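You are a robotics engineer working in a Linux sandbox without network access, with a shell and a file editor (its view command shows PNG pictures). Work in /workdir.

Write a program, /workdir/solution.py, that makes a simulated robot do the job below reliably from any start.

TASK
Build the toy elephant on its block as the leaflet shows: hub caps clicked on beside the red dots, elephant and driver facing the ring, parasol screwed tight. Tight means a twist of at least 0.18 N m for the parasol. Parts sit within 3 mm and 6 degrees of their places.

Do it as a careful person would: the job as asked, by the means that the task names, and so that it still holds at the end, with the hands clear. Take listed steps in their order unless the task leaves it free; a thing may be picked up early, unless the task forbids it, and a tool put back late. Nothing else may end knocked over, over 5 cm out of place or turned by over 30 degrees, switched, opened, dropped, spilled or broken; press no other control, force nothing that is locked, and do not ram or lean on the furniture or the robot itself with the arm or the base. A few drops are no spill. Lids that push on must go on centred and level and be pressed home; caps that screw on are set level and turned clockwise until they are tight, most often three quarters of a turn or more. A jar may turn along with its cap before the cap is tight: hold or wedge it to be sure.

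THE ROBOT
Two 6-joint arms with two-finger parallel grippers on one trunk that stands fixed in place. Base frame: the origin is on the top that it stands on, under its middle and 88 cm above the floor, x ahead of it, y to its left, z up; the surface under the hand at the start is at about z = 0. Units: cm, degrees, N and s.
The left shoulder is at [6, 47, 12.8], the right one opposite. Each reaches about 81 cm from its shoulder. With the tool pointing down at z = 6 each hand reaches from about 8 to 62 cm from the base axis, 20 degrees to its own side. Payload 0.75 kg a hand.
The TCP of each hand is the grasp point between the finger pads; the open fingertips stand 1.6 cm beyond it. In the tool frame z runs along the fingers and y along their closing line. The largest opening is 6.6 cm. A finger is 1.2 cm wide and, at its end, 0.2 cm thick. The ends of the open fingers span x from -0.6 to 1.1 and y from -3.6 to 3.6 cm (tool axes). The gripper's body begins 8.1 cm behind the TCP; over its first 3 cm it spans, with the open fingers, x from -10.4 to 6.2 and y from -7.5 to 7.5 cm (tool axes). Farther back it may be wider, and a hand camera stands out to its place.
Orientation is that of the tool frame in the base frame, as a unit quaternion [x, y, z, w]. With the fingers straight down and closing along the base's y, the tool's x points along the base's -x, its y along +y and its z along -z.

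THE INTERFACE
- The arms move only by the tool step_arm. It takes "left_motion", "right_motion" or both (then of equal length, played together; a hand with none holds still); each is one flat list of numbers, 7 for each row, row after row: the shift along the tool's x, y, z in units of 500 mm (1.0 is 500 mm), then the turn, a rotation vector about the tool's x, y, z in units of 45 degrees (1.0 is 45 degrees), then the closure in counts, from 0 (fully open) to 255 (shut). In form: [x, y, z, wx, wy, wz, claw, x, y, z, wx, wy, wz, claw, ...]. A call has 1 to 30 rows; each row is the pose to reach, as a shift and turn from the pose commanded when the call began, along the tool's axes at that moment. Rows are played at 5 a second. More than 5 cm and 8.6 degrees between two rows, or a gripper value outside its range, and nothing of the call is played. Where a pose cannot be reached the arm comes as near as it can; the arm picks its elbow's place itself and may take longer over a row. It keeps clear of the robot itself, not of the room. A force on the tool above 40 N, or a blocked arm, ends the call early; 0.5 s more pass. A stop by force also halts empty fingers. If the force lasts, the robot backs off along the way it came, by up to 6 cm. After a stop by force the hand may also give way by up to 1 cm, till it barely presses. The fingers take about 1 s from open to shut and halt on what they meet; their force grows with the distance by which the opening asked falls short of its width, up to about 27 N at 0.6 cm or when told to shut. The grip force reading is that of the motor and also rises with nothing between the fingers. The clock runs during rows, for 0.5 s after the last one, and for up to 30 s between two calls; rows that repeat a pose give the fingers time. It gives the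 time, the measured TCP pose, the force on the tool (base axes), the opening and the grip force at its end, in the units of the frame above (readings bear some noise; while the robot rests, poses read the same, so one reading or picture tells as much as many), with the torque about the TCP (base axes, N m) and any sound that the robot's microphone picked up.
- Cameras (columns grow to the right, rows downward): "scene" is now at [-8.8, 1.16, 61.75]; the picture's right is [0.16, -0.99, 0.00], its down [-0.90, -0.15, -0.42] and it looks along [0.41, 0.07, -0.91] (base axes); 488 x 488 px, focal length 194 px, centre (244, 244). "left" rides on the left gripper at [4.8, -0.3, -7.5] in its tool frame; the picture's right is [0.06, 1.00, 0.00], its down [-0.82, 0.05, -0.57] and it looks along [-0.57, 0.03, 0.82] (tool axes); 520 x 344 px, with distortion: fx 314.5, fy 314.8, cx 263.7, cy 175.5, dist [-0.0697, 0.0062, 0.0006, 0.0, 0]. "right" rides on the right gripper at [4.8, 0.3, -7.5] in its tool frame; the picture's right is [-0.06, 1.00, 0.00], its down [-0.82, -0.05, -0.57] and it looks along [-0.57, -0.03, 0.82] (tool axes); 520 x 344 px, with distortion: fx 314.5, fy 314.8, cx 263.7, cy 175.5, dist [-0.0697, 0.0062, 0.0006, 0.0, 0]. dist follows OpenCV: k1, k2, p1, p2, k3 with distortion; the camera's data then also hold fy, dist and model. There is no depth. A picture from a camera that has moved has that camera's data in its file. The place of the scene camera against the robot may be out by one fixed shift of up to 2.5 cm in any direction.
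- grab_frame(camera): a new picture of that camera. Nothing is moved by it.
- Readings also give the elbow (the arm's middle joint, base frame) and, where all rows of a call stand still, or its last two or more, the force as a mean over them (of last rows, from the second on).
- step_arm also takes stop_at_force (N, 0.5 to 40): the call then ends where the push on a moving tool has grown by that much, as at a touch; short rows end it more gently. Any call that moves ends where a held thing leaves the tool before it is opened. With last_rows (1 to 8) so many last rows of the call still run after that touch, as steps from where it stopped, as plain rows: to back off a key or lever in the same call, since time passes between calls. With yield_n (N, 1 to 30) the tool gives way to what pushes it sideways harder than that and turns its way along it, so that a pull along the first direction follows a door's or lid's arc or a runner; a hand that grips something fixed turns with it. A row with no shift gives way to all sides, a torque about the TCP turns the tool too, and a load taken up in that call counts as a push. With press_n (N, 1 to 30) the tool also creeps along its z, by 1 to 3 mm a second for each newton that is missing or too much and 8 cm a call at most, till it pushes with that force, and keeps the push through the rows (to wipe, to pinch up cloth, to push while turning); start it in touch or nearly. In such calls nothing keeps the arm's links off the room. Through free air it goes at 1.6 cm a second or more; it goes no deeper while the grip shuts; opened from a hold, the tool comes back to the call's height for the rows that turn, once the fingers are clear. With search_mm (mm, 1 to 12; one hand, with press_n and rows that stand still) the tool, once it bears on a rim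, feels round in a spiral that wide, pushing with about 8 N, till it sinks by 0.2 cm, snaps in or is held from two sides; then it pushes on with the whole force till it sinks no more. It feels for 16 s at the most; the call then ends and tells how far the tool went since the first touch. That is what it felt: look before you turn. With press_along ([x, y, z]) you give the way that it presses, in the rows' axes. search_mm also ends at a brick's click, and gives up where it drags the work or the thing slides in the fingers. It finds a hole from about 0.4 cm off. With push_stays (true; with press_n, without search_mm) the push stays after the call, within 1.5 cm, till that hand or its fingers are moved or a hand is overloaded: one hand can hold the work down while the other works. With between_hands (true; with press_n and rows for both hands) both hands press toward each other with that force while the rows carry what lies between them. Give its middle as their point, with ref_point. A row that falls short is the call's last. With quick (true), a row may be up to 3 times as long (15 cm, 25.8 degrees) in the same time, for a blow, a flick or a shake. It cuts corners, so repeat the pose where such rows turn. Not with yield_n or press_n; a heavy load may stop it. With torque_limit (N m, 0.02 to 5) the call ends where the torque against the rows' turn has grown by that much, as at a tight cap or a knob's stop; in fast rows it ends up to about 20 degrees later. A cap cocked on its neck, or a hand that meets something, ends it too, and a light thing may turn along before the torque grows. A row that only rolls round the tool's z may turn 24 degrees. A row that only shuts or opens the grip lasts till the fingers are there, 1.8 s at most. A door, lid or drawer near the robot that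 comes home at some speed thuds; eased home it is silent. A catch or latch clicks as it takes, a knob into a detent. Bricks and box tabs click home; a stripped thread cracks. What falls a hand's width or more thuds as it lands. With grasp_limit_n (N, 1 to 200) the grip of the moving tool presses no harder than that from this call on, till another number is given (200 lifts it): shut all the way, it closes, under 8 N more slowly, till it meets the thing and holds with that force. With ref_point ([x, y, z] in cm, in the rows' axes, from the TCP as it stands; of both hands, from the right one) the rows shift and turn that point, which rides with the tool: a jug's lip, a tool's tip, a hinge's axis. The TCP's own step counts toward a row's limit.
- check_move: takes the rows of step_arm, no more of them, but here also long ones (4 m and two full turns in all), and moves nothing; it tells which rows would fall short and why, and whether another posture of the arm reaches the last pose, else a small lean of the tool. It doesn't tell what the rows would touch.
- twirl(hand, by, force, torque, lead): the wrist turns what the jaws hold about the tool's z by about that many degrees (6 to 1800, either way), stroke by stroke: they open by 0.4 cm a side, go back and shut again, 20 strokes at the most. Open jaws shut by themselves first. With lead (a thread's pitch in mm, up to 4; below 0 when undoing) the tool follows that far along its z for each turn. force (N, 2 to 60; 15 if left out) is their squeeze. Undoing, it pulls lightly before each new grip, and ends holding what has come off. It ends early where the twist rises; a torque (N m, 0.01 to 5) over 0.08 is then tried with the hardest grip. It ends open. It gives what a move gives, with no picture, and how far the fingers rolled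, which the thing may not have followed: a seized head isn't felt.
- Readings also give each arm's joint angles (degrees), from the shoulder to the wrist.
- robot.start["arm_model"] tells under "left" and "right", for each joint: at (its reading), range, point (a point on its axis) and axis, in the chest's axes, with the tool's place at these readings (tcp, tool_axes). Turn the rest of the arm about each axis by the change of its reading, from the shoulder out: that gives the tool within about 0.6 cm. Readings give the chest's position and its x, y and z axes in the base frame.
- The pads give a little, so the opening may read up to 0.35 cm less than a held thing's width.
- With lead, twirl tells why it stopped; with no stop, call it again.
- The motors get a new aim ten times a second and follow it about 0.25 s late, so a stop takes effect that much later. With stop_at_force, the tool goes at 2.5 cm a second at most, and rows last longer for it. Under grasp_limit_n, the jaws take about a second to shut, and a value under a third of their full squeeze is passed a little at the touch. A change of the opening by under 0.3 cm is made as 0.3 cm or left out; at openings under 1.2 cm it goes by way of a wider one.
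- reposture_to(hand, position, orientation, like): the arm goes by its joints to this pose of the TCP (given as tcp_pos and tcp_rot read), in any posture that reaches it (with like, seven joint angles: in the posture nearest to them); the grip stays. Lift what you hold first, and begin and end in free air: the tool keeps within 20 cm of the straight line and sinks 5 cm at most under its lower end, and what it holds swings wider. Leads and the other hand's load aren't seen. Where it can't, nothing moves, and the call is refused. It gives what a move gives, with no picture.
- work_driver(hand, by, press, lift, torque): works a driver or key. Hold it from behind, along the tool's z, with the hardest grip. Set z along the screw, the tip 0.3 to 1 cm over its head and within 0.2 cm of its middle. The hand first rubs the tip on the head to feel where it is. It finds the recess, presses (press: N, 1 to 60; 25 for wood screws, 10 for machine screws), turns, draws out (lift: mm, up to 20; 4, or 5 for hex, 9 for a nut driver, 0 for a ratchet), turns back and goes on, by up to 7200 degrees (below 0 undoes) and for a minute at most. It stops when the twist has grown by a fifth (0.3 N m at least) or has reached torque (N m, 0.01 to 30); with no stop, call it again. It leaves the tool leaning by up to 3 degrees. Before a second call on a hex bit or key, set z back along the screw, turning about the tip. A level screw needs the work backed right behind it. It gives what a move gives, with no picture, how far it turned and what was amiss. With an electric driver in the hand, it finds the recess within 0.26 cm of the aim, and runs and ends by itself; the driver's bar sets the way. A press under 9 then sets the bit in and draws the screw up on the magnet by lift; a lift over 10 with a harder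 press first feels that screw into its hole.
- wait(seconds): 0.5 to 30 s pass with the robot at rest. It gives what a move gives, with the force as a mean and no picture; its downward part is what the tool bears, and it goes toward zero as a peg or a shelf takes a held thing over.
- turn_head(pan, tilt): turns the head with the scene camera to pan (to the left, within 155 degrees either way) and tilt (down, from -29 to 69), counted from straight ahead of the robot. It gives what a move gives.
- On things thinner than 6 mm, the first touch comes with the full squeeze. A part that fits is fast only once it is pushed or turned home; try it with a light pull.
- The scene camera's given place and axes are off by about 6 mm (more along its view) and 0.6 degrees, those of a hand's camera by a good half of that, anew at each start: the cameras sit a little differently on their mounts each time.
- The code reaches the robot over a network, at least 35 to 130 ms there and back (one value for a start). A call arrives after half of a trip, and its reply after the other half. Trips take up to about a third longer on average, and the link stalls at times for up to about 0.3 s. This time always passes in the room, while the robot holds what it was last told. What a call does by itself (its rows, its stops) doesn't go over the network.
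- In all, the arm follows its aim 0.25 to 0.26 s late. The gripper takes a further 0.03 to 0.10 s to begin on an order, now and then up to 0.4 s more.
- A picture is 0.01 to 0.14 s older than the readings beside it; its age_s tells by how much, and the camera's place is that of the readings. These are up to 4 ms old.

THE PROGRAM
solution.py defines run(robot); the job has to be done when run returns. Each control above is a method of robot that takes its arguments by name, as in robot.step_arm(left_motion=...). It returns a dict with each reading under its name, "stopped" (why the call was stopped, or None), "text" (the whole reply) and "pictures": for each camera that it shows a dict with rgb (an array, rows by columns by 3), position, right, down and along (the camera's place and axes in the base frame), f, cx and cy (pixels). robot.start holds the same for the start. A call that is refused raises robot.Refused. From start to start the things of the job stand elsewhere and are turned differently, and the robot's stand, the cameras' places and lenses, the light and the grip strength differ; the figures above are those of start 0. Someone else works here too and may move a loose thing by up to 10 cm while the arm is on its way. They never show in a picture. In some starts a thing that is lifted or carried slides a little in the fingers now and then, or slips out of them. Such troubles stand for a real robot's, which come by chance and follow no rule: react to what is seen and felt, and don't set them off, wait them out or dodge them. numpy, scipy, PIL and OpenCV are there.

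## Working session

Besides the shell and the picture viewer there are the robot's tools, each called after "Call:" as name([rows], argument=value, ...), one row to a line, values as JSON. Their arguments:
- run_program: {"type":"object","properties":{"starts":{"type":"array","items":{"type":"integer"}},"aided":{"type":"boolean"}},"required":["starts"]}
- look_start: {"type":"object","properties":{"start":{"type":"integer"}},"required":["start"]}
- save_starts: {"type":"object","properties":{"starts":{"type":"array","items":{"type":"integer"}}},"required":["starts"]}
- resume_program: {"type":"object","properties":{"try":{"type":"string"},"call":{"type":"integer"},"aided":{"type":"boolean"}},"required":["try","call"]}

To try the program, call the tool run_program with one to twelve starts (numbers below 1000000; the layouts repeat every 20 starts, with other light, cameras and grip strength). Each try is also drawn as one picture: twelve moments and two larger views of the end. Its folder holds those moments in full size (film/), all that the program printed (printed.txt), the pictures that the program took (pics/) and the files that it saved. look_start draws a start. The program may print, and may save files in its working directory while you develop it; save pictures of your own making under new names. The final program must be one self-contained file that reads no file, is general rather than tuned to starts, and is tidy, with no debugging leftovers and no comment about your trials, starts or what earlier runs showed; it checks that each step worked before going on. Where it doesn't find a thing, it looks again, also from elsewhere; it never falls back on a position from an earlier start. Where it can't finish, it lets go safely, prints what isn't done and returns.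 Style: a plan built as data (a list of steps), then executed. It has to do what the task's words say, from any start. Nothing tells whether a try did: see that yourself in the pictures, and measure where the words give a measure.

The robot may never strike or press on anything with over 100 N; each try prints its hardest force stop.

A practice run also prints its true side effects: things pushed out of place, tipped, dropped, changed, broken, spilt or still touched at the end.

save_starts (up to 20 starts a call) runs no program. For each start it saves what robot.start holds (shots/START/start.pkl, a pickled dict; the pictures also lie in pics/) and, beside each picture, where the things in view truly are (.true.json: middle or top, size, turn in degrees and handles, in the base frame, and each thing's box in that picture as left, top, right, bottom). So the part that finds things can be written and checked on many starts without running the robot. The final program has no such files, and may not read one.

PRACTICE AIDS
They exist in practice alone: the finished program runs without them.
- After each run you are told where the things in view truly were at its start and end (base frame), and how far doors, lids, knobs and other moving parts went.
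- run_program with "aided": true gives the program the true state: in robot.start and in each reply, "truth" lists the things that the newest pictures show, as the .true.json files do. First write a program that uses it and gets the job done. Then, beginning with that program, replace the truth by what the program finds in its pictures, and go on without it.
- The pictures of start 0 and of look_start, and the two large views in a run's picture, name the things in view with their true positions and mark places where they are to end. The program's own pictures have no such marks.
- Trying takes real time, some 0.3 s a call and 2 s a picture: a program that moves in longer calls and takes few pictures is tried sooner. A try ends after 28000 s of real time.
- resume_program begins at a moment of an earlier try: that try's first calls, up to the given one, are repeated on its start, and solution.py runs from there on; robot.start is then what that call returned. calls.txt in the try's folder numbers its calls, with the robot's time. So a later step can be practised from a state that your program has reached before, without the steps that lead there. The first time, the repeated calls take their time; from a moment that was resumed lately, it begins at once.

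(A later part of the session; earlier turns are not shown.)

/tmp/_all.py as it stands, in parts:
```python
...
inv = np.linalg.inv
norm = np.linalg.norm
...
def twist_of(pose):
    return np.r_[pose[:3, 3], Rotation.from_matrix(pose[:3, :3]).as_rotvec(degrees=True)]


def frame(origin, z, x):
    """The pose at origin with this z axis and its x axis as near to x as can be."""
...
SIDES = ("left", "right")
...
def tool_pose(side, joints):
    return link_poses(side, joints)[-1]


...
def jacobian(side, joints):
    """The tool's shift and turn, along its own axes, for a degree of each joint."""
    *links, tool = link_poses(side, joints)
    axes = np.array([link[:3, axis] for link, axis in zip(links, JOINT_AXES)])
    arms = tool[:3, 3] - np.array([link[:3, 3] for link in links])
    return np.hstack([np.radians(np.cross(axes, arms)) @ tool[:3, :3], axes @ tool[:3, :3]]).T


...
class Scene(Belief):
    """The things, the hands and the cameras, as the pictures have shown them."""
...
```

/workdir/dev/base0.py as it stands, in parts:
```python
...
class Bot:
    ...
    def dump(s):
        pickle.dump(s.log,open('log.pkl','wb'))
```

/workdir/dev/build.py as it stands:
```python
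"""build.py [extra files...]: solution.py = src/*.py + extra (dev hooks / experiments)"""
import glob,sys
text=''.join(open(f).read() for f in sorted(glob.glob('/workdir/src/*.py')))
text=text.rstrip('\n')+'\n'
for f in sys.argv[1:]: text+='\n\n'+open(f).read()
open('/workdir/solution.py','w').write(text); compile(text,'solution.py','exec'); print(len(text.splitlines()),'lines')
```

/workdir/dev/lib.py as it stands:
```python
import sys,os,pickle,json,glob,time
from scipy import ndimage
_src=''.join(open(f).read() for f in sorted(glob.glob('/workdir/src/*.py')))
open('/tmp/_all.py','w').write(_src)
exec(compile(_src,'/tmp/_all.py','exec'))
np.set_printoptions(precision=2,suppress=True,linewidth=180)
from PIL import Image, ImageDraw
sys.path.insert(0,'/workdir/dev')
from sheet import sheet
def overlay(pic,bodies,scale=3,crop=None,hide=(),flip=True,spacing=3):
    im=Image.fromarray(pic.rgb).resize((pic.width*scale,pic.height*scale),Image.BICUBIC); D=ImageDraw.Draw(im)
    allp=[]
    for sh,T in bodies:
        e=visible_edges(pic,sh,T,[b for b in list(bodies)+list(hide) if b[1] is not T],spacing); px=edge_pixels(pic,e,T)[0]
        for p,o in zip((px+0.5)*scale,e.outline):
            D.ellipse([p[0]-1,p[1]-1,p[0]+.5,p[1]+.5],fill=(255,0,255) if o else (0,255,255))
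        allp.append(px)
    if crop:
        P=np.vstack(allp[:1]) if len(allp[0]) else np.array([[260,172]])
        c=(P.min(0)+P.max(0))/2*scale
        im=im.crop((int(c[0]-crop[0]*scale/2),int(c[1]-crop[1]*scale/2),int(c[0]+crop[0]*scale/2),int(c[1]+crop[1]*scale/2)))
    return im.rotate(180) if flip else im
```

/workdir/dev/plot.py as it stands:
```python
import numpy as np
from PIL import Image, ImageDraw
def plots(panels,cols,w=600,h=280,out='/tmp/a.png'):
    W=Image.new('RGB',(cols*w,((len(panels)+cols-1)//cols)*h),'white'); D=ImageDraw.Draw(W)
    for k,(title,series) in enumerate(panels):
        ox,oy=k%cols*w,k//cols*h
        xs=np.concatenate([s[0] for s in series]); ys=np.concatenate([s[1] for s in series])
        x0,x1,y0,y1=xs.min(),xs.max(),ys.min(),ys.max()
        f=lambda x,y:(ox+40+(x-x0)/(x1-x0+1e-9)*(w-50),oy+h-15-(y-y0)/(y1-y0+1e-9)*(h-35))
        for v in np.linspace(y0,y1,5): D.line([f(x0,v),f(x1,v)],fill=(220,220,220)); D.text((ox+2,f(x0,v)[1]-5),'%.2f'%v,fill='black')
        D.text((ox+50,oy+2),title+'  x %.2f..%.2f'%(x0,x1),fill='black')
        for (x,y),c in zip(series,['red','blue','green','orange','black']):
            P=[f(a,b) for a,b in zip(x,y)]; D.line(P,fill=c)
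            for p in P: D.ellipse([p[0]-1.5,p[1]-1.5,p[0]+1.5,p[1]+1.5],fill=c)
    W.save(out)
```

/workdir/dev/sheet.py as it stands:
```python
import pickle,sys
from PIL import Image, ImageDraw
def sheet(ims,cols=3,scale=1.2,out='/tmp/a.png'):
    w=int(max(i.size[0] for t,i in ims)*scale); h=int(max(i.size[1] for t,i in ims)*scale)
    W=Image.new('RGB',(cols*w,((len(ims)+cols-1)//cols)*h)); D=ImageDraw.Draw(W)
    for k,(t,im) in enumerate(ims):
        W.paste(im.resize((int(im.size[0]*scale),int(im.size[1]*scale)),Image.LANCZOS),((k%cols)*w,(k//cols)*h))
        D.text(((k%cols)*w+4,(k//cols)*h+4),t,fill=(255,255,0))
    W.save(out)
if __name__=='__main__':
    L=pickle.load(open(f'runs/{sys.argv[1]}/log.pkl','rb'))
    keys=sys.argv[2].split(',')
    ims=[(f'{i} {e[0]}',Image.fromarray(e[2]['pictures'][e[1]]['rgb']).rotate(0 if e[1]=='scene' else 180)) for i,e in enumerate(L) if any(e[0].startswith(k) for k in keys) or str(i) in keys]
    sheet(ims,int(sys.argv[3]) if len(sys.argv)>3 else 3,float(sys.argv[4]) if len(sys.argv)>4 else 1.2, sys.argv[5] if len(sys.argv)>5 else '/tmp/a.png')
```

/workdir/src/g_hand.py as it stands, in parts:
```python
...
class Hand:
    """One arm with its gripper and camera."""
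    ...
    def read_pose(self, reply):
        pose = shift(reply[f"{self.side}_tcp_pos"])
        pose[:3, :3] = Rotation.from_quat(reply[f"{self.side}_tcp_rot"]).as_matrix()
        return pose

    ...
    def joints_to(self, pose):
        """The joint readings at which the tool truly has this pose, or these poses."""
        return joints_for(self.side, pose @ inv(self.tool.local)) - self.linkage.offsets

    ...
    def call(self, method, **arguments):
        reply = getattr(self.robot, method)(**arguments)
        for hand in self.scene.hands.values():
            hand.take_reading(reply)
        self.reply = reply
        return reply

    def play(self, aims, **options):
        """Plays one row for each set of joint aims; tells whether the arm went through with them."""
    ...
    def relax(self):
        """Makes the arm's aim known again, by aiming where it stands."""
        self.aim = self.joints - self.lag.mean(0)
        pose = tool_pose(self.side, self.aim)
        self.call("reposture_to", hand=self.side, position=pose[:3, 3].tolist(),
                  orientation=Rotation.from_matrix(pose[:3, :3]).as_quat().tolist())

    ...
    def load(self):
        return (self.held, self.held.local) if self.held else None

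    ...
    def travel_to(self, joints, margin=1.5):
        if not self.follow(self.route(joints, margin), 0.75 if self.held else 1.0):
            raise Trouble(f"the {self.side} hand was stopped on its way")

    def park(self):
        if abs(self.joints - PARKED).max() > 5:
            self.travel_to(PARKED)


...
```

View /tmp/a.png

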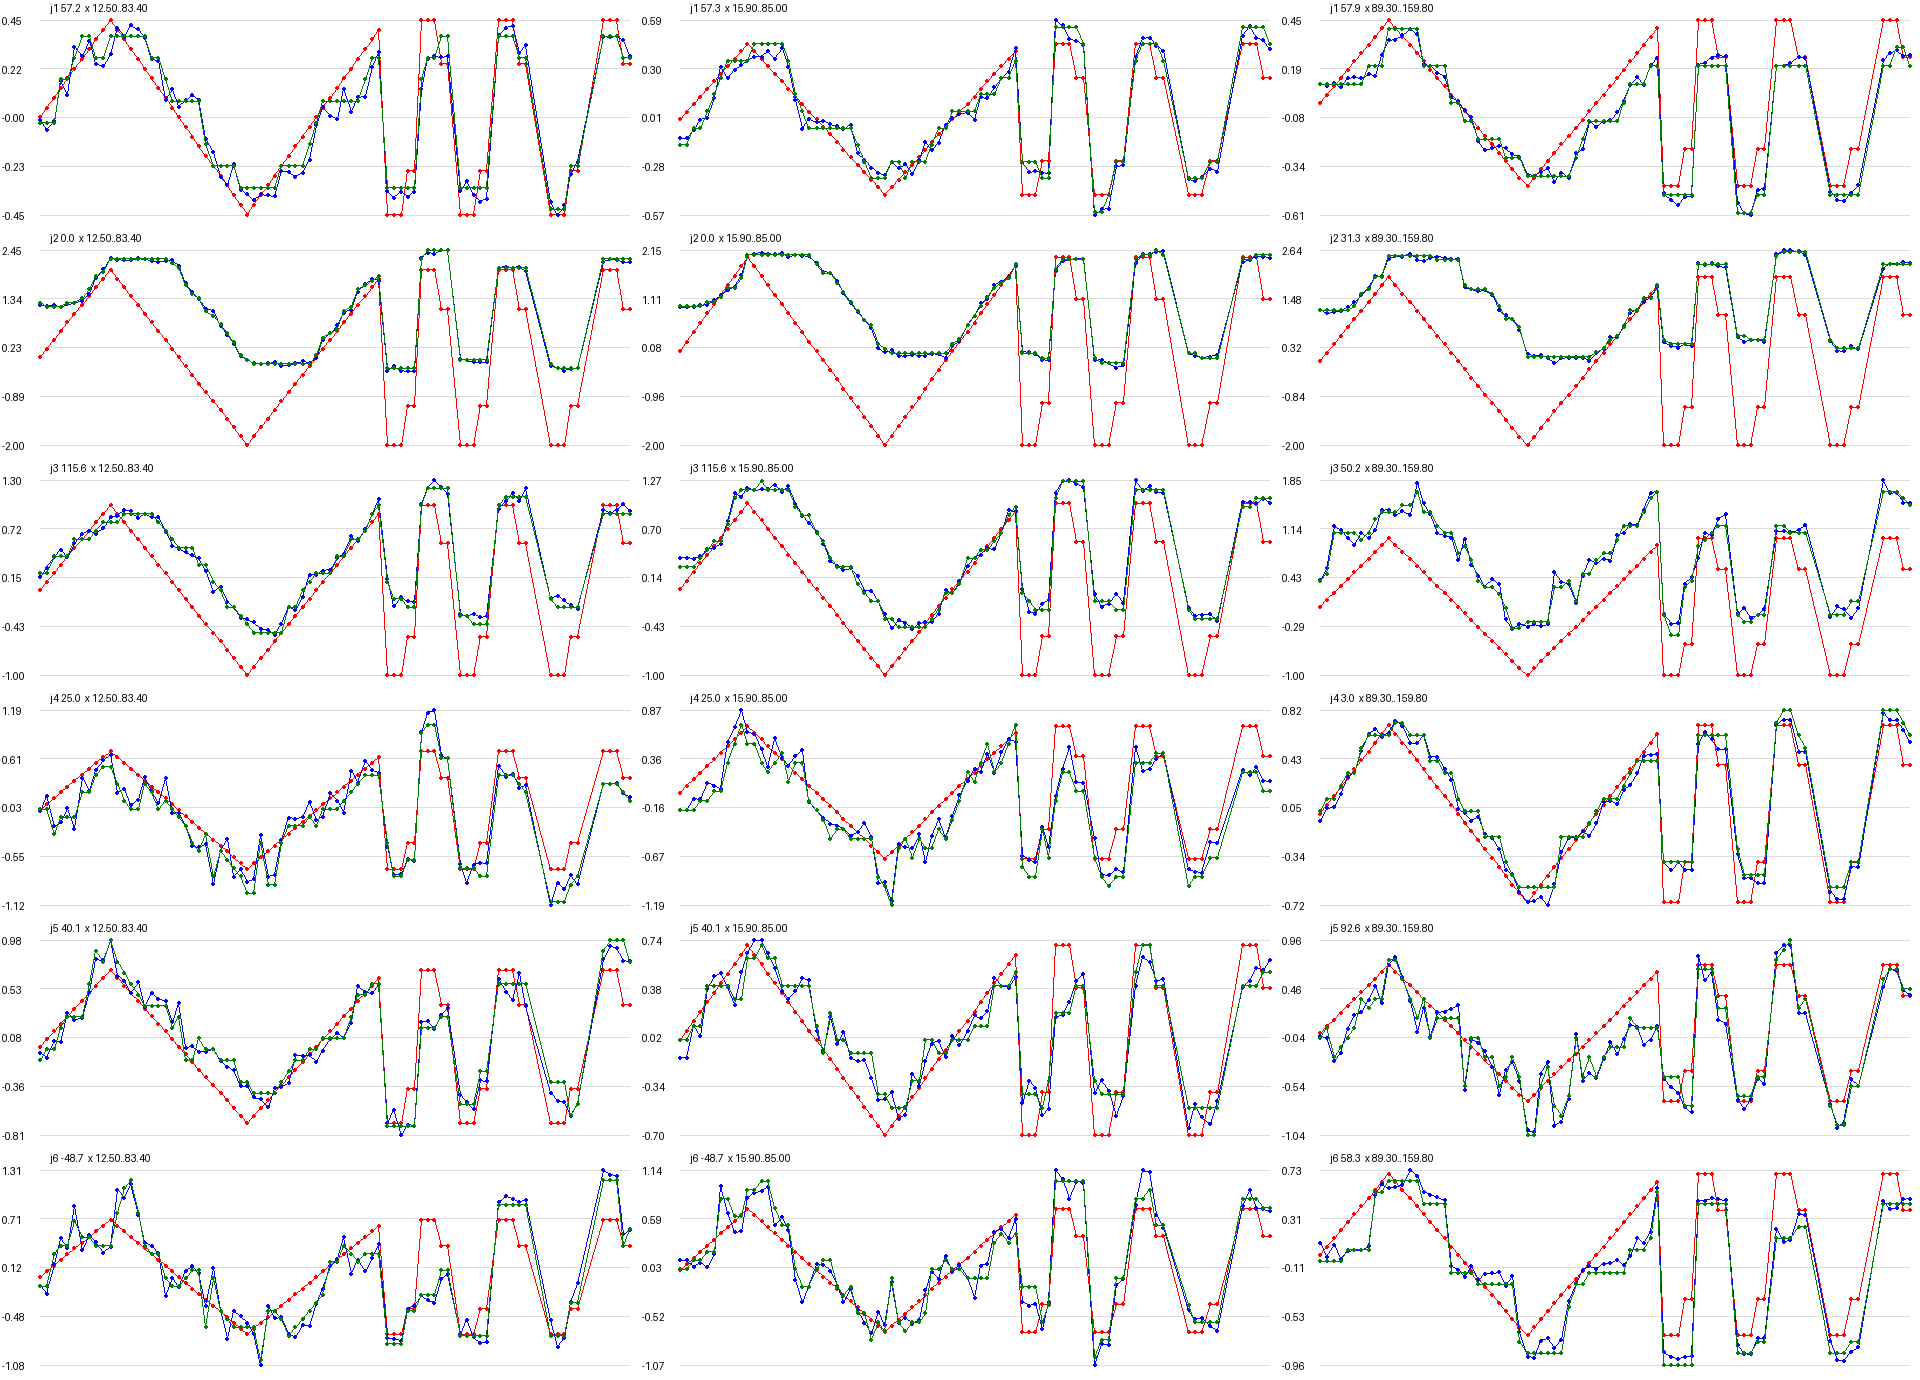

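```bash
cd /workdir; python3 - <<'E'
import sys; sys.path.insert(0,'dev')
from lib import *
np.set_printoptions(precision=3)
for s in (1,22):
  rec=pickle.load(open(f'runs/009_start{s}/rec.pkl','rb'))
  for part in (rec[:80],rec[80:]):
    E=np.array([r[3]-r[2][-1] for r in part]); J=jacobian('right',part[0][3]); Rm=tool_pose('right',part[0][3])[:3,:3]
    dn=np.arange(21,31); up=np.arange(41,50)
    res=np.vstack([E[dn]-E[dn].mean(0),E[up]-E[up].mean(0)]); tw=res@J.T
    print(s,'down',E[dn].mean(0),'up',E[up].mean(0)); print('   stair sd tool',tw.std(0),'autocorr',(tw[1:]*tw[:-1]).mean(0)/tw.var(0))
    jm=np.array([i for i,r in enumerate(part) if r[0].startswith('jump')])
    tw=np.array([J@(E[i+1]-E[dn if k%2==0 else up].mean(0)) for k,i in enumerate(jm)]); print('   jumps',np.sqrt((tw**2).mean(0)), norm(tw[:,:3],axis=1))
    P=np.array([r[5] for r in part]); print('   hold1',norm(P[jm+1]-P[jm],axis=1),'hold2',norm(P[jm+2]-P[jm+1],axis=1),'relax',norm(P[jm+3]-P[jm+2],axis=1))
E
head -c 1500 runs/009_start1/calls.txt
```

```text
1 down [ 0.097  1.919  0.596 -0.164  0.248  0.125] up [-0.123  0.168  0.075 -0.072 -0.063 -0.165]
   stair sd tool [0.045 0.04  0.043 0.086 0.116 0.115] autocorr [ 0.018  0.333 -0.191  0.312 -0.289  0.149]
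   jumps [0.09  0.029 0.075 0.096 0.157 0.221] [0.072 0.171 0.08  0.091 0.195 0.022]
   hold1 [0.169 0.262 0.051 0.076 0.046 0.037] hold2 [0.042 0.041 0.046 0.041 0.085 0.017] relax [0.049 0.116 0.057 0.099 0.142 0.05 ]
1 down [ 0.021  2.356  0.75   0.091 -0.022  0.084] up [-0.163  0.034  0.684 -0.084 -0.416 -0.27 ]
   stair sd tool [0.033 0.042 0.119 0.196 0.144 0.149] autocorr [-0.102  0.481  0.349  0.132  0.087  0.223]
   jumps [0.075 0.074 0.167 0.285 0.283 0.151] [0.066 0.16  0.248 0.246 0.116 0.264]
   hold1 [0.18  0.149 0.127 0.083 0.145 0.014] hold2 [0.042 0.033 0.041 0.014 0.032 0.017] relax [0.402 0.11  0.144 0.241 0.178 0.14 ]
22 down [ 0.092  2.01   0.677 -0.104  0.237  0.032] up [-0.063  0.104  0.005 -0.05  -0.096 -0.166]
   stair sd tool [0.051 0.048 0.047 0.122 0.095 0.078] autocorr [ 0.283  0.483  0.143  0.284 -0.069  0.3  ]
   jumps [0.077 0.05  0.064 0.219 0.134 0.18 ] [0.11  0.035 0.164 0.143 0.074 0.095]
   hold1 [0.18  0.216 0.064 0.125 0.081 0.057] hold2 [0.057 0.037 0.041 0.024 0.037 0.046] relax [0.086 0.082 0.181 0.094 0.101 0.067]
22 down [0.09  2.666 0.454 0.027 0.25  0.136] up [-0.101  0.005  0.738 -0.146 -0.379 -0.123]
   stair sd tool [0.035 0.057 0.092 0.2   0.11  0.132] autocorr [ 0.193  0.336 -0.107  0.269  0.013  0.54 ]
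   jumps [0.084 0.117 0.194 0.203 0.186 0.118] [0.371 0.151 0.282 0.177 0.257 0.112]
   hold1 [0.154 0.331 0.116 0.057 0.064 0.042] hold2 [0.052 0.022 0.042 0.046 0.051 0.036] relax [0.052 0.201 0.082 0.062 0.045 0.059]
1 0.8 s reposture_to
2 3.4 s step_arm
3 4.2 s reposture_to
4 6.5 s step_arm
5 11.7 s step_arm
6 12.5 s step_arm
7 13.3 s step_arm
8 14.2 s step_arm
9 15.0 s step_arm
10 15.8 s step_arm
11 16.6 s step_arm
12 17.6 s step_arm
13 18.4 s step_arm
14 19.2 s step_arm
15 20.1 s step_arm
16 21.0 s step_arm
17 21.8 s step_arm
18 22.6 s step_arm
19 23.4 s step_arm
20 24.3 s step_arm
21 25.1 s step_arm
22 25.9 s step_arm
23 26.7 s step_arm
24 27.6 s step_arm
25 28.4 s step_arm
26 29.2 s step_arm
27 30.0 s step_arm
28 30.8 s step_arm
29 31.6 s step_arm
30 32.4 s step_arm
31 33.3 s step_arm
32 34.2 s step_arm
33 35.0 s step_arm
34 35.8 s step_arm
35 36.6 s step_arm
36 37.4 s step_arm
37 38.2 s step_arm
38 39.0 s step_arm
39 39.9 s step_arm
40 40.7 s step_arm
41 41.5 s step_arm
42 42.4 s step_arm
43 43.2 s step_arm
44 44.1 s step_arm
45 44.9 s step_arm
46 45.7 s step_arm
47 46.5 s step_arm
48 47.4 s step_arm
49 48.2 s step_arm
50 49.0 s step_arm
51 49.9 s step_arm
52 50.7 s step_arm
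53 51.6 s step_arm
54 52.4 s step_arm
55 53.2 s step_arm
56 54.2 s step_arm
57 55.0 s step_arm
58 55.9 s step_arm
59 56.7 s step_arm
60 57.5 s step_arm
61 58.3 s step_arm
62 59.1 s step_arm
63 59.9 s step_arm
64 60.7 s step_arm
65 61.5 s step_arm
66 63.0 s step_arm
67 63.8 s step_arm
68 64.6 s step_arm
69 65.4 s step_arm
70 66.2 s step_arm
71 67.6 s step_arm
72 68.5 s step_arm
73 69.3 s step_arm
74 70.1 s step_arm
75 70.9 s step_arm
76 73.9 s step_arm
77 74.7 s step_arm
78 75.5 s step_arm
79 76.3 s step_arm
80 7
```

```bash
cd /workdir; cat > dev/x_hyst.py <<'E'
import pickle
np.set_printoptions(precision=3,suppress=True,linewidth=170)
def run(robot):
    sc=Scene(); L,R=(Hand(robot,sc,s) for s in SIDES)
    for h in (L,R): h.relax(); h.park()
    h=R; h.lag[:,2]=(.65,.05)
    T=frame([24,-9,12],[0,.5,-.86],[0,-1,0])
    h.travel_to(h.joints_to(T)); base=h.aim.copy()
    def stat(tag,f,n=12):
        E=[]
        for k in range(n):
            f(k); E.append(twist_of(inv(tool_pose('right',h.aim))@h.read_pose(h.reply)))
        E=np.array(E); print(tag,'step sd',np.diff(E,axis=0).std(0)/1.41,'mean',E.mean(0))
        return E
    stat('zero',lambda k:h.call('step_arm',right_motion=[0]*7))
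    stat('tiny',lambda k:h.call('step_arm',right_motion=[1e-5*(-1)**k]+[0]*6))
    stat('0.1mm',lambda k:h.call('step_arm',right_motion=[2e-4*(-1)**k]+[0]*6))
    stat('0.5mm',lambda k:h.call('step_arm',right_motion=[1e-3*(-1)**k]+[0]*6))
    d=np.array([.3,1,.8,.5,.5,.5])
    def rep(q):
        h.aim=q; p=tool_pose('right',q); h.call('reposture_to',hand='right',position=p[:3,3].tolist(),orientation=Rotation.from_matrix(p[:3,:3]).as_quat().tolist())
    for size in (.1,.5):
        rep(base-3*d); rep(base-d)
        stat(f'reposture {size}',lambda k:rep(h.aim+d*size))
        rep(base-3*d); rep(base-d)
        stat(f'one row {size}',lambda k:h.play([h.aim+d*size]))
        rep(base-3*d); rep(base-d)
        stat(f'six rows {size}',lambda k:h.play([h.aim+d*size*(i+1)/6 for i in range(6)]))
        rep(base-3*d); rep(base-d)
        stat(f'row+holds {size}',lambda k:h.play([h.aim+d*size]*4))
    rep(base-3*d); rep(base-d)
    stat(f'stop_at_force',lambda k:h.play([h.aim+d*.3],stop_at_force=20))
    rep(base)
    for k in range(3):
        a=h.tool.pose; h.call('step_arm',right_motion=[0]*7*3,press_n=3,press_along=[-.86,0,.5]); print('press',twist_of(inv(a)@h.tool.pose),h.reply['clock'],h.reply['stopped'])
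        if k==0: print(h.reply['text'][:400])
        rep(base)
E
python3 dev/build.py dev/x_hyst.py
```

```text
1350 lines
```

Call:
run_program(starts=[1])

```text
start 1: the program ran to its end; ended at 201 s after 186 calls; force stops 0; side effects: none; picture: runs/010_start1/film.png
truly, at the start (base frame, cm): wheeled axle middle [23.8, 14.8, 3.0], turned 121.0 degrees; spoked wheel middle [11.0, -14.7, 3.0], turned -12.0 degrees; wheeled axle middle [29.6, 18.4, 3.0], turned 121.0 degrees; spoked wheel middle [17.7, -16.1, 3.0], turned -12.0 degrees; brass elephant middle [36.1, 36.0, 5.0], turned 103.0 degrees; red saddle middle [21.3, 33.7, 1.7], turned -173.0 degrees; round seat middle [12.2, 30.2, 1.0], turned 162.0 degrees; elephant driver middle [22.7, -8.4, 2.0], turned -107.0 degrees; red hub cap middle [9.8, -20.8, 3.0], turned -11.0 degrees; red hub cap middle [16.4, -22.2, 3.0], turned -11.0 degrees; parasol middle [32.0, -18.6, 4.4], turned -104.0 degrees; axle rest middle [26.6, 16.8, 1.6], turned -59.0 degrees; parasol block middle [32.0, -18.6, 1.0], turned -104.0 degrees
truly, at the end (base frame, cm): wheeled axle middle [23.8, 14.8, 3.0], turned 121.0 degrees; spoked wheel middle [11.0, -14.7, 3.0], turned -12.0 degrees; wheeled axle middle [29.6, 18.4, 3.0], turned 121.0 degrees; spoked wheel middle [17.7, -16.1, 3.0], turned -12.0 degrees; brass elephant middle [36.1, 36.0, 5.0], turned 103.0 degrees; red saddle middle [21.3, 33.7, 1.7], turned -173.0 degrees; round seat middle [12.2, 30.2, 1.0], turned 162.0 degrees; elephant driver middle [22.7, -8.4, 2.0], turned -107.0 degrees; red hub cap middle [9.8, -20.8, 3.0], turned -11.0 degrees; red hub cap middle [16.4, -22.2, 3.0], turned -11.0 degrees; toy cart middle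 [21.8, 3.0, 4.7], turned -90.0 degrees; wheel rack middle [13.9, -18.4, 1.2], turned -102.0 degrees; toy elephant leaflet middle [49.9, -1.9, 13.3], turned -90.0 degrees; axle rest middle [26.6, 16.8, 1.6], turned -59.0 degrees
zero step sd [0.01  0.003 0.004 0.019 0.016 0.032] mean [ 0.596  0.059  0.794 -0.689  1.21   0.251]
tiny step sd [0.003 0.003 0.002 0.    0.    0.   ] mean [ 0.605  0.07   0.756 -0.577  1.355  0.177]
0.1mm step sd [0.004 0.003 0.003 0.021 0.021 0.02 ] mean [ 0.589  0.076  0.723 -0.664  1.267  0.139]
0.5mm step sd [0.004 0.    0.005 0.    0.    0.   ] mean [ 0.646  0.091  0.701 -0.654  1.277  0.199]
reposture 0.1 step sd [0.05  0.031 0.048 0.124 0.12  0.05 ] mean [ 0.16  -0.045  0.107  0.041  0.317 -0.098]
one row 0.1 step sd [0.034 0.034 0.035 0.121 0.071 0.157] mean [ 0.165 -0.022  0.103  0.005  0.27  -0.221]
six rows 0.1 step sd [0.065 0.036 0.038 0.119 0.157 0.104] mean [ 0.205 -0.008  0.148 -0.041  0.37  -0.139]
row+holds 0.1 step sd [0.041 0.035 0.037 0.13  0.128 0.072] mean [ 0.147 -0.033  0.119  0.061  0.309 -0.153]
reposture 0.5 step sd [0.041 0.044 0.026 0.144 0.066 0.126] mean [ 0.045 -0.178  0.021  0.284  0.147 -0.239]
one row 0.5 step sd [0.032 0.03  0.048 0.096 0.083 0.228] mean [ 0.023 -0.192  0.037  0.268  0.139 -0.208]
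six rows 0.5 step sd [0.083 0.045 0.041 0.095 0.149 0.187] mean [ 0.133 -0.11   0.05   0.054  0.129 -0.099]
row+holds 0.5 step sd [0.041 0.075 0.036 0.092 0.108 0.186] mean [ 0.109 -0.143  0.021  0.104  0.203 -0.228]
stop_at_force step sd [0.075 0.032 0.033 0.079 0.099 0.16 ] mean [ 0.114 -0.143  0.014  0.193  0.041 -0.024]
press [-0.467 -0.182 -0.274  0.408 -0.844 -0.362] 196.0 None
clock: 196.0
left_tcp_pos: [27.59, 47.03, 30.37]
left_tcp_rot: [0.001, 1.0, 0.0, 0.001]
left_ft_force: [0.0, 1.4, -0.2]
left_mean force: [-0.06, -0.24, 0.02]
left_torque: [-0.01, -0.03, -0.02]
left_opening: 6.6
left_grip_force: 0.0
left_joint angles: [-0.1, -25.2, 0.0, 100.0, 0.0, 105.2, -0.2]
left_elbow: [-1.4, 47.01, 42.51]
right_tcp_pos: [23.86, -8.95, 11.38]
right_tcp_rot: [0.684, -0.684, -0.1
press [-0.058  0.05  -0.001 -0.078 -0.078  0.02 ] 198.1 None
press [-0.036  0.05  -0.002 -0.037 -0.079  0.177] 200.1 None
```

```bash
cd /workdir; python3 - <<'E'
t=open('dev/x_hyst.py').read()
t=t[:t.index("    stat('zero'")]+'''    d=np.array([.3,1,.8,.5,.5,.5]); rec=[]
    for size in (.02,.04,.06,.1):
        h.play([base-3*d]*2); h.play([base-d]*3)
        rec.append((size,stat(f'one row {size}',lambda k:h.play([h.aim+d*size]),20)))
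    for j in (0,5):
        e=np.eye(6)[j]; h.play([base-3*e]*2); h.play([base-e]*3)
        rec.append((j,stat(f'joint {j}',lambda k:h.play([h.aim+e*.2]),14)))
    pickle.dump(rec,open('rec.pkl','wb'))
'''
open('dev/x_hyst.py','w').write(t)
E
python3 dev/build.py dev/x_hyst.py
```

```text
1335 lines
```

Call:
run_program(starts=[1])

```text
start 1: the program ran to its end; ended at 114 s after 125 calls; force stops 0; side effects: none; picture: runs/011_start1/film.png
truly, at the start (base frame, cm): wheeled axle middle [23.8, 14.8, 3.0], turned 121.0 degrees; spoked wheel middle [11.0, -14.7, 3.0], turned -12.0 degrees; wheeled axle middle [29.6, 18.4, 3.0], turned 121.0 degrees; spoked wheel middle [17.7, -16.1, 3.0], turned -12.0 degrees; brass elephant middle [36.1, 36.0, 5.0], turned 103.0 degrees; red saddle middle [21.3, 33.7, 1.7], turned -173.0 degrees; round seat middle [12.2, 30.2, 1.0], turned 162.0 degrees; elephant driver middle [22.7, -8.4, 2.0], turned -107.0 degrees; red hub cap middle [9.8, -20.8, 3.0], turned -11.0 degrees; red hub cap middle [16.4, -22.2, 3.0], turned -11.0 degrees; parasol middle [32.0, -18.6, 4.4], turned -104.0 degrees; axle rest middle [26.6, 16.8, 1.6], turned -59.0 degrees; parasol block middle [32.0, -18.6, 1.0], turned -104.0 degrees
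truly, at the end (base frame, cm): wheeled axle middle [23.8, 14.8, 3.0], turned 121.0 degrees; spoked wheel middle [11.0, -14.7, 3.0], turned -12.0 degrees; wheeled axle middle [29.6, 18.4, 3.0], turned 121.0 degrees; spoked wheel middle [17.7, -16.1, 3.0], turned -12.0 degrees; brass elephant middle [36.1, 36.0, 5.0], turned 103.0 degrees; red saddle middle [21.3, 33.7, 1.7], turned -173.0 degrees; round seat middle [12.2, 30.2, 1.0], turned 162.0 degrees; elephant driver middle [22.7, -8.4, 2.0], turned -107.0 degrees; red hub cap middle [9.8, -20.8, 3.0], turned -11.0 degrees; red hub cap middle [16.4, -22.2, 3.0], turned -11.0 degrees; toy cart middle [21.8, 3.0, 4.7], turned -90.0 degrees; wheel rack middle [13.9, -18.4, 1.2], turned -102.0 degrees; toy elephant leaflet middle [49.9, -1.9, 13.3], turned -90.0 degrees; axle rest middle [26.6, 16.8, 1.6], turned -59.0 degrees
one row 0.02 step sd [0.015 0.012 0.017 0.065 0.06  0.038] mean [ 0.194 -0.046  0.14  -0.049  0.343 -0.201]
one row 0.04 step sd [0.024 0.029 0.021 0.068 0.087 0.065] mean [ 0.294 -0.048  0.165  0.087  0.195 -0.264]
one row 0.06 step sd [0.049 0.033 0.034 0.095 0.117 0.095] mean [ 0.3   -0.015  0.32   0.082  0.291 -0.241]
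one row 0.1 step sd [0.053 0.031 0.05  0.114 0.113 0.122] mean [ 0.214 -0.083  0.247  0.069  0.235 -0.189]
joint 0 step sd [0.034 0.035 0.014 0.063 0.082 0.13 ] mean [ 0.927  0.006  0.915 -0.728  1.366  0.438]
joint 5 step sd [0.023 0.015 0.005 0.079 0.068 0.18 ] mean [ 0.812  0.048  0.849 -0.598  1.252 -0.021]
```

```bash
cd /workdir; python3 - <<'E'
import sys; sys.path.insert(0,'dev')
from plot import *
import pickle
P=[]
for size,E in pickle.load(open('runs/011_start1/rec.pkl','rb')):
    t=np.arange(len(E)); E=E-E.mean(0)
    P+=[(f'{size} shift',[(t,E[:,k]) for k in range(3)]),(f'{size} turn',[(t,E[:,k]) for k in range(3,6)])]
plots(P,4,420,230)
E
```

```text
(no output)
```

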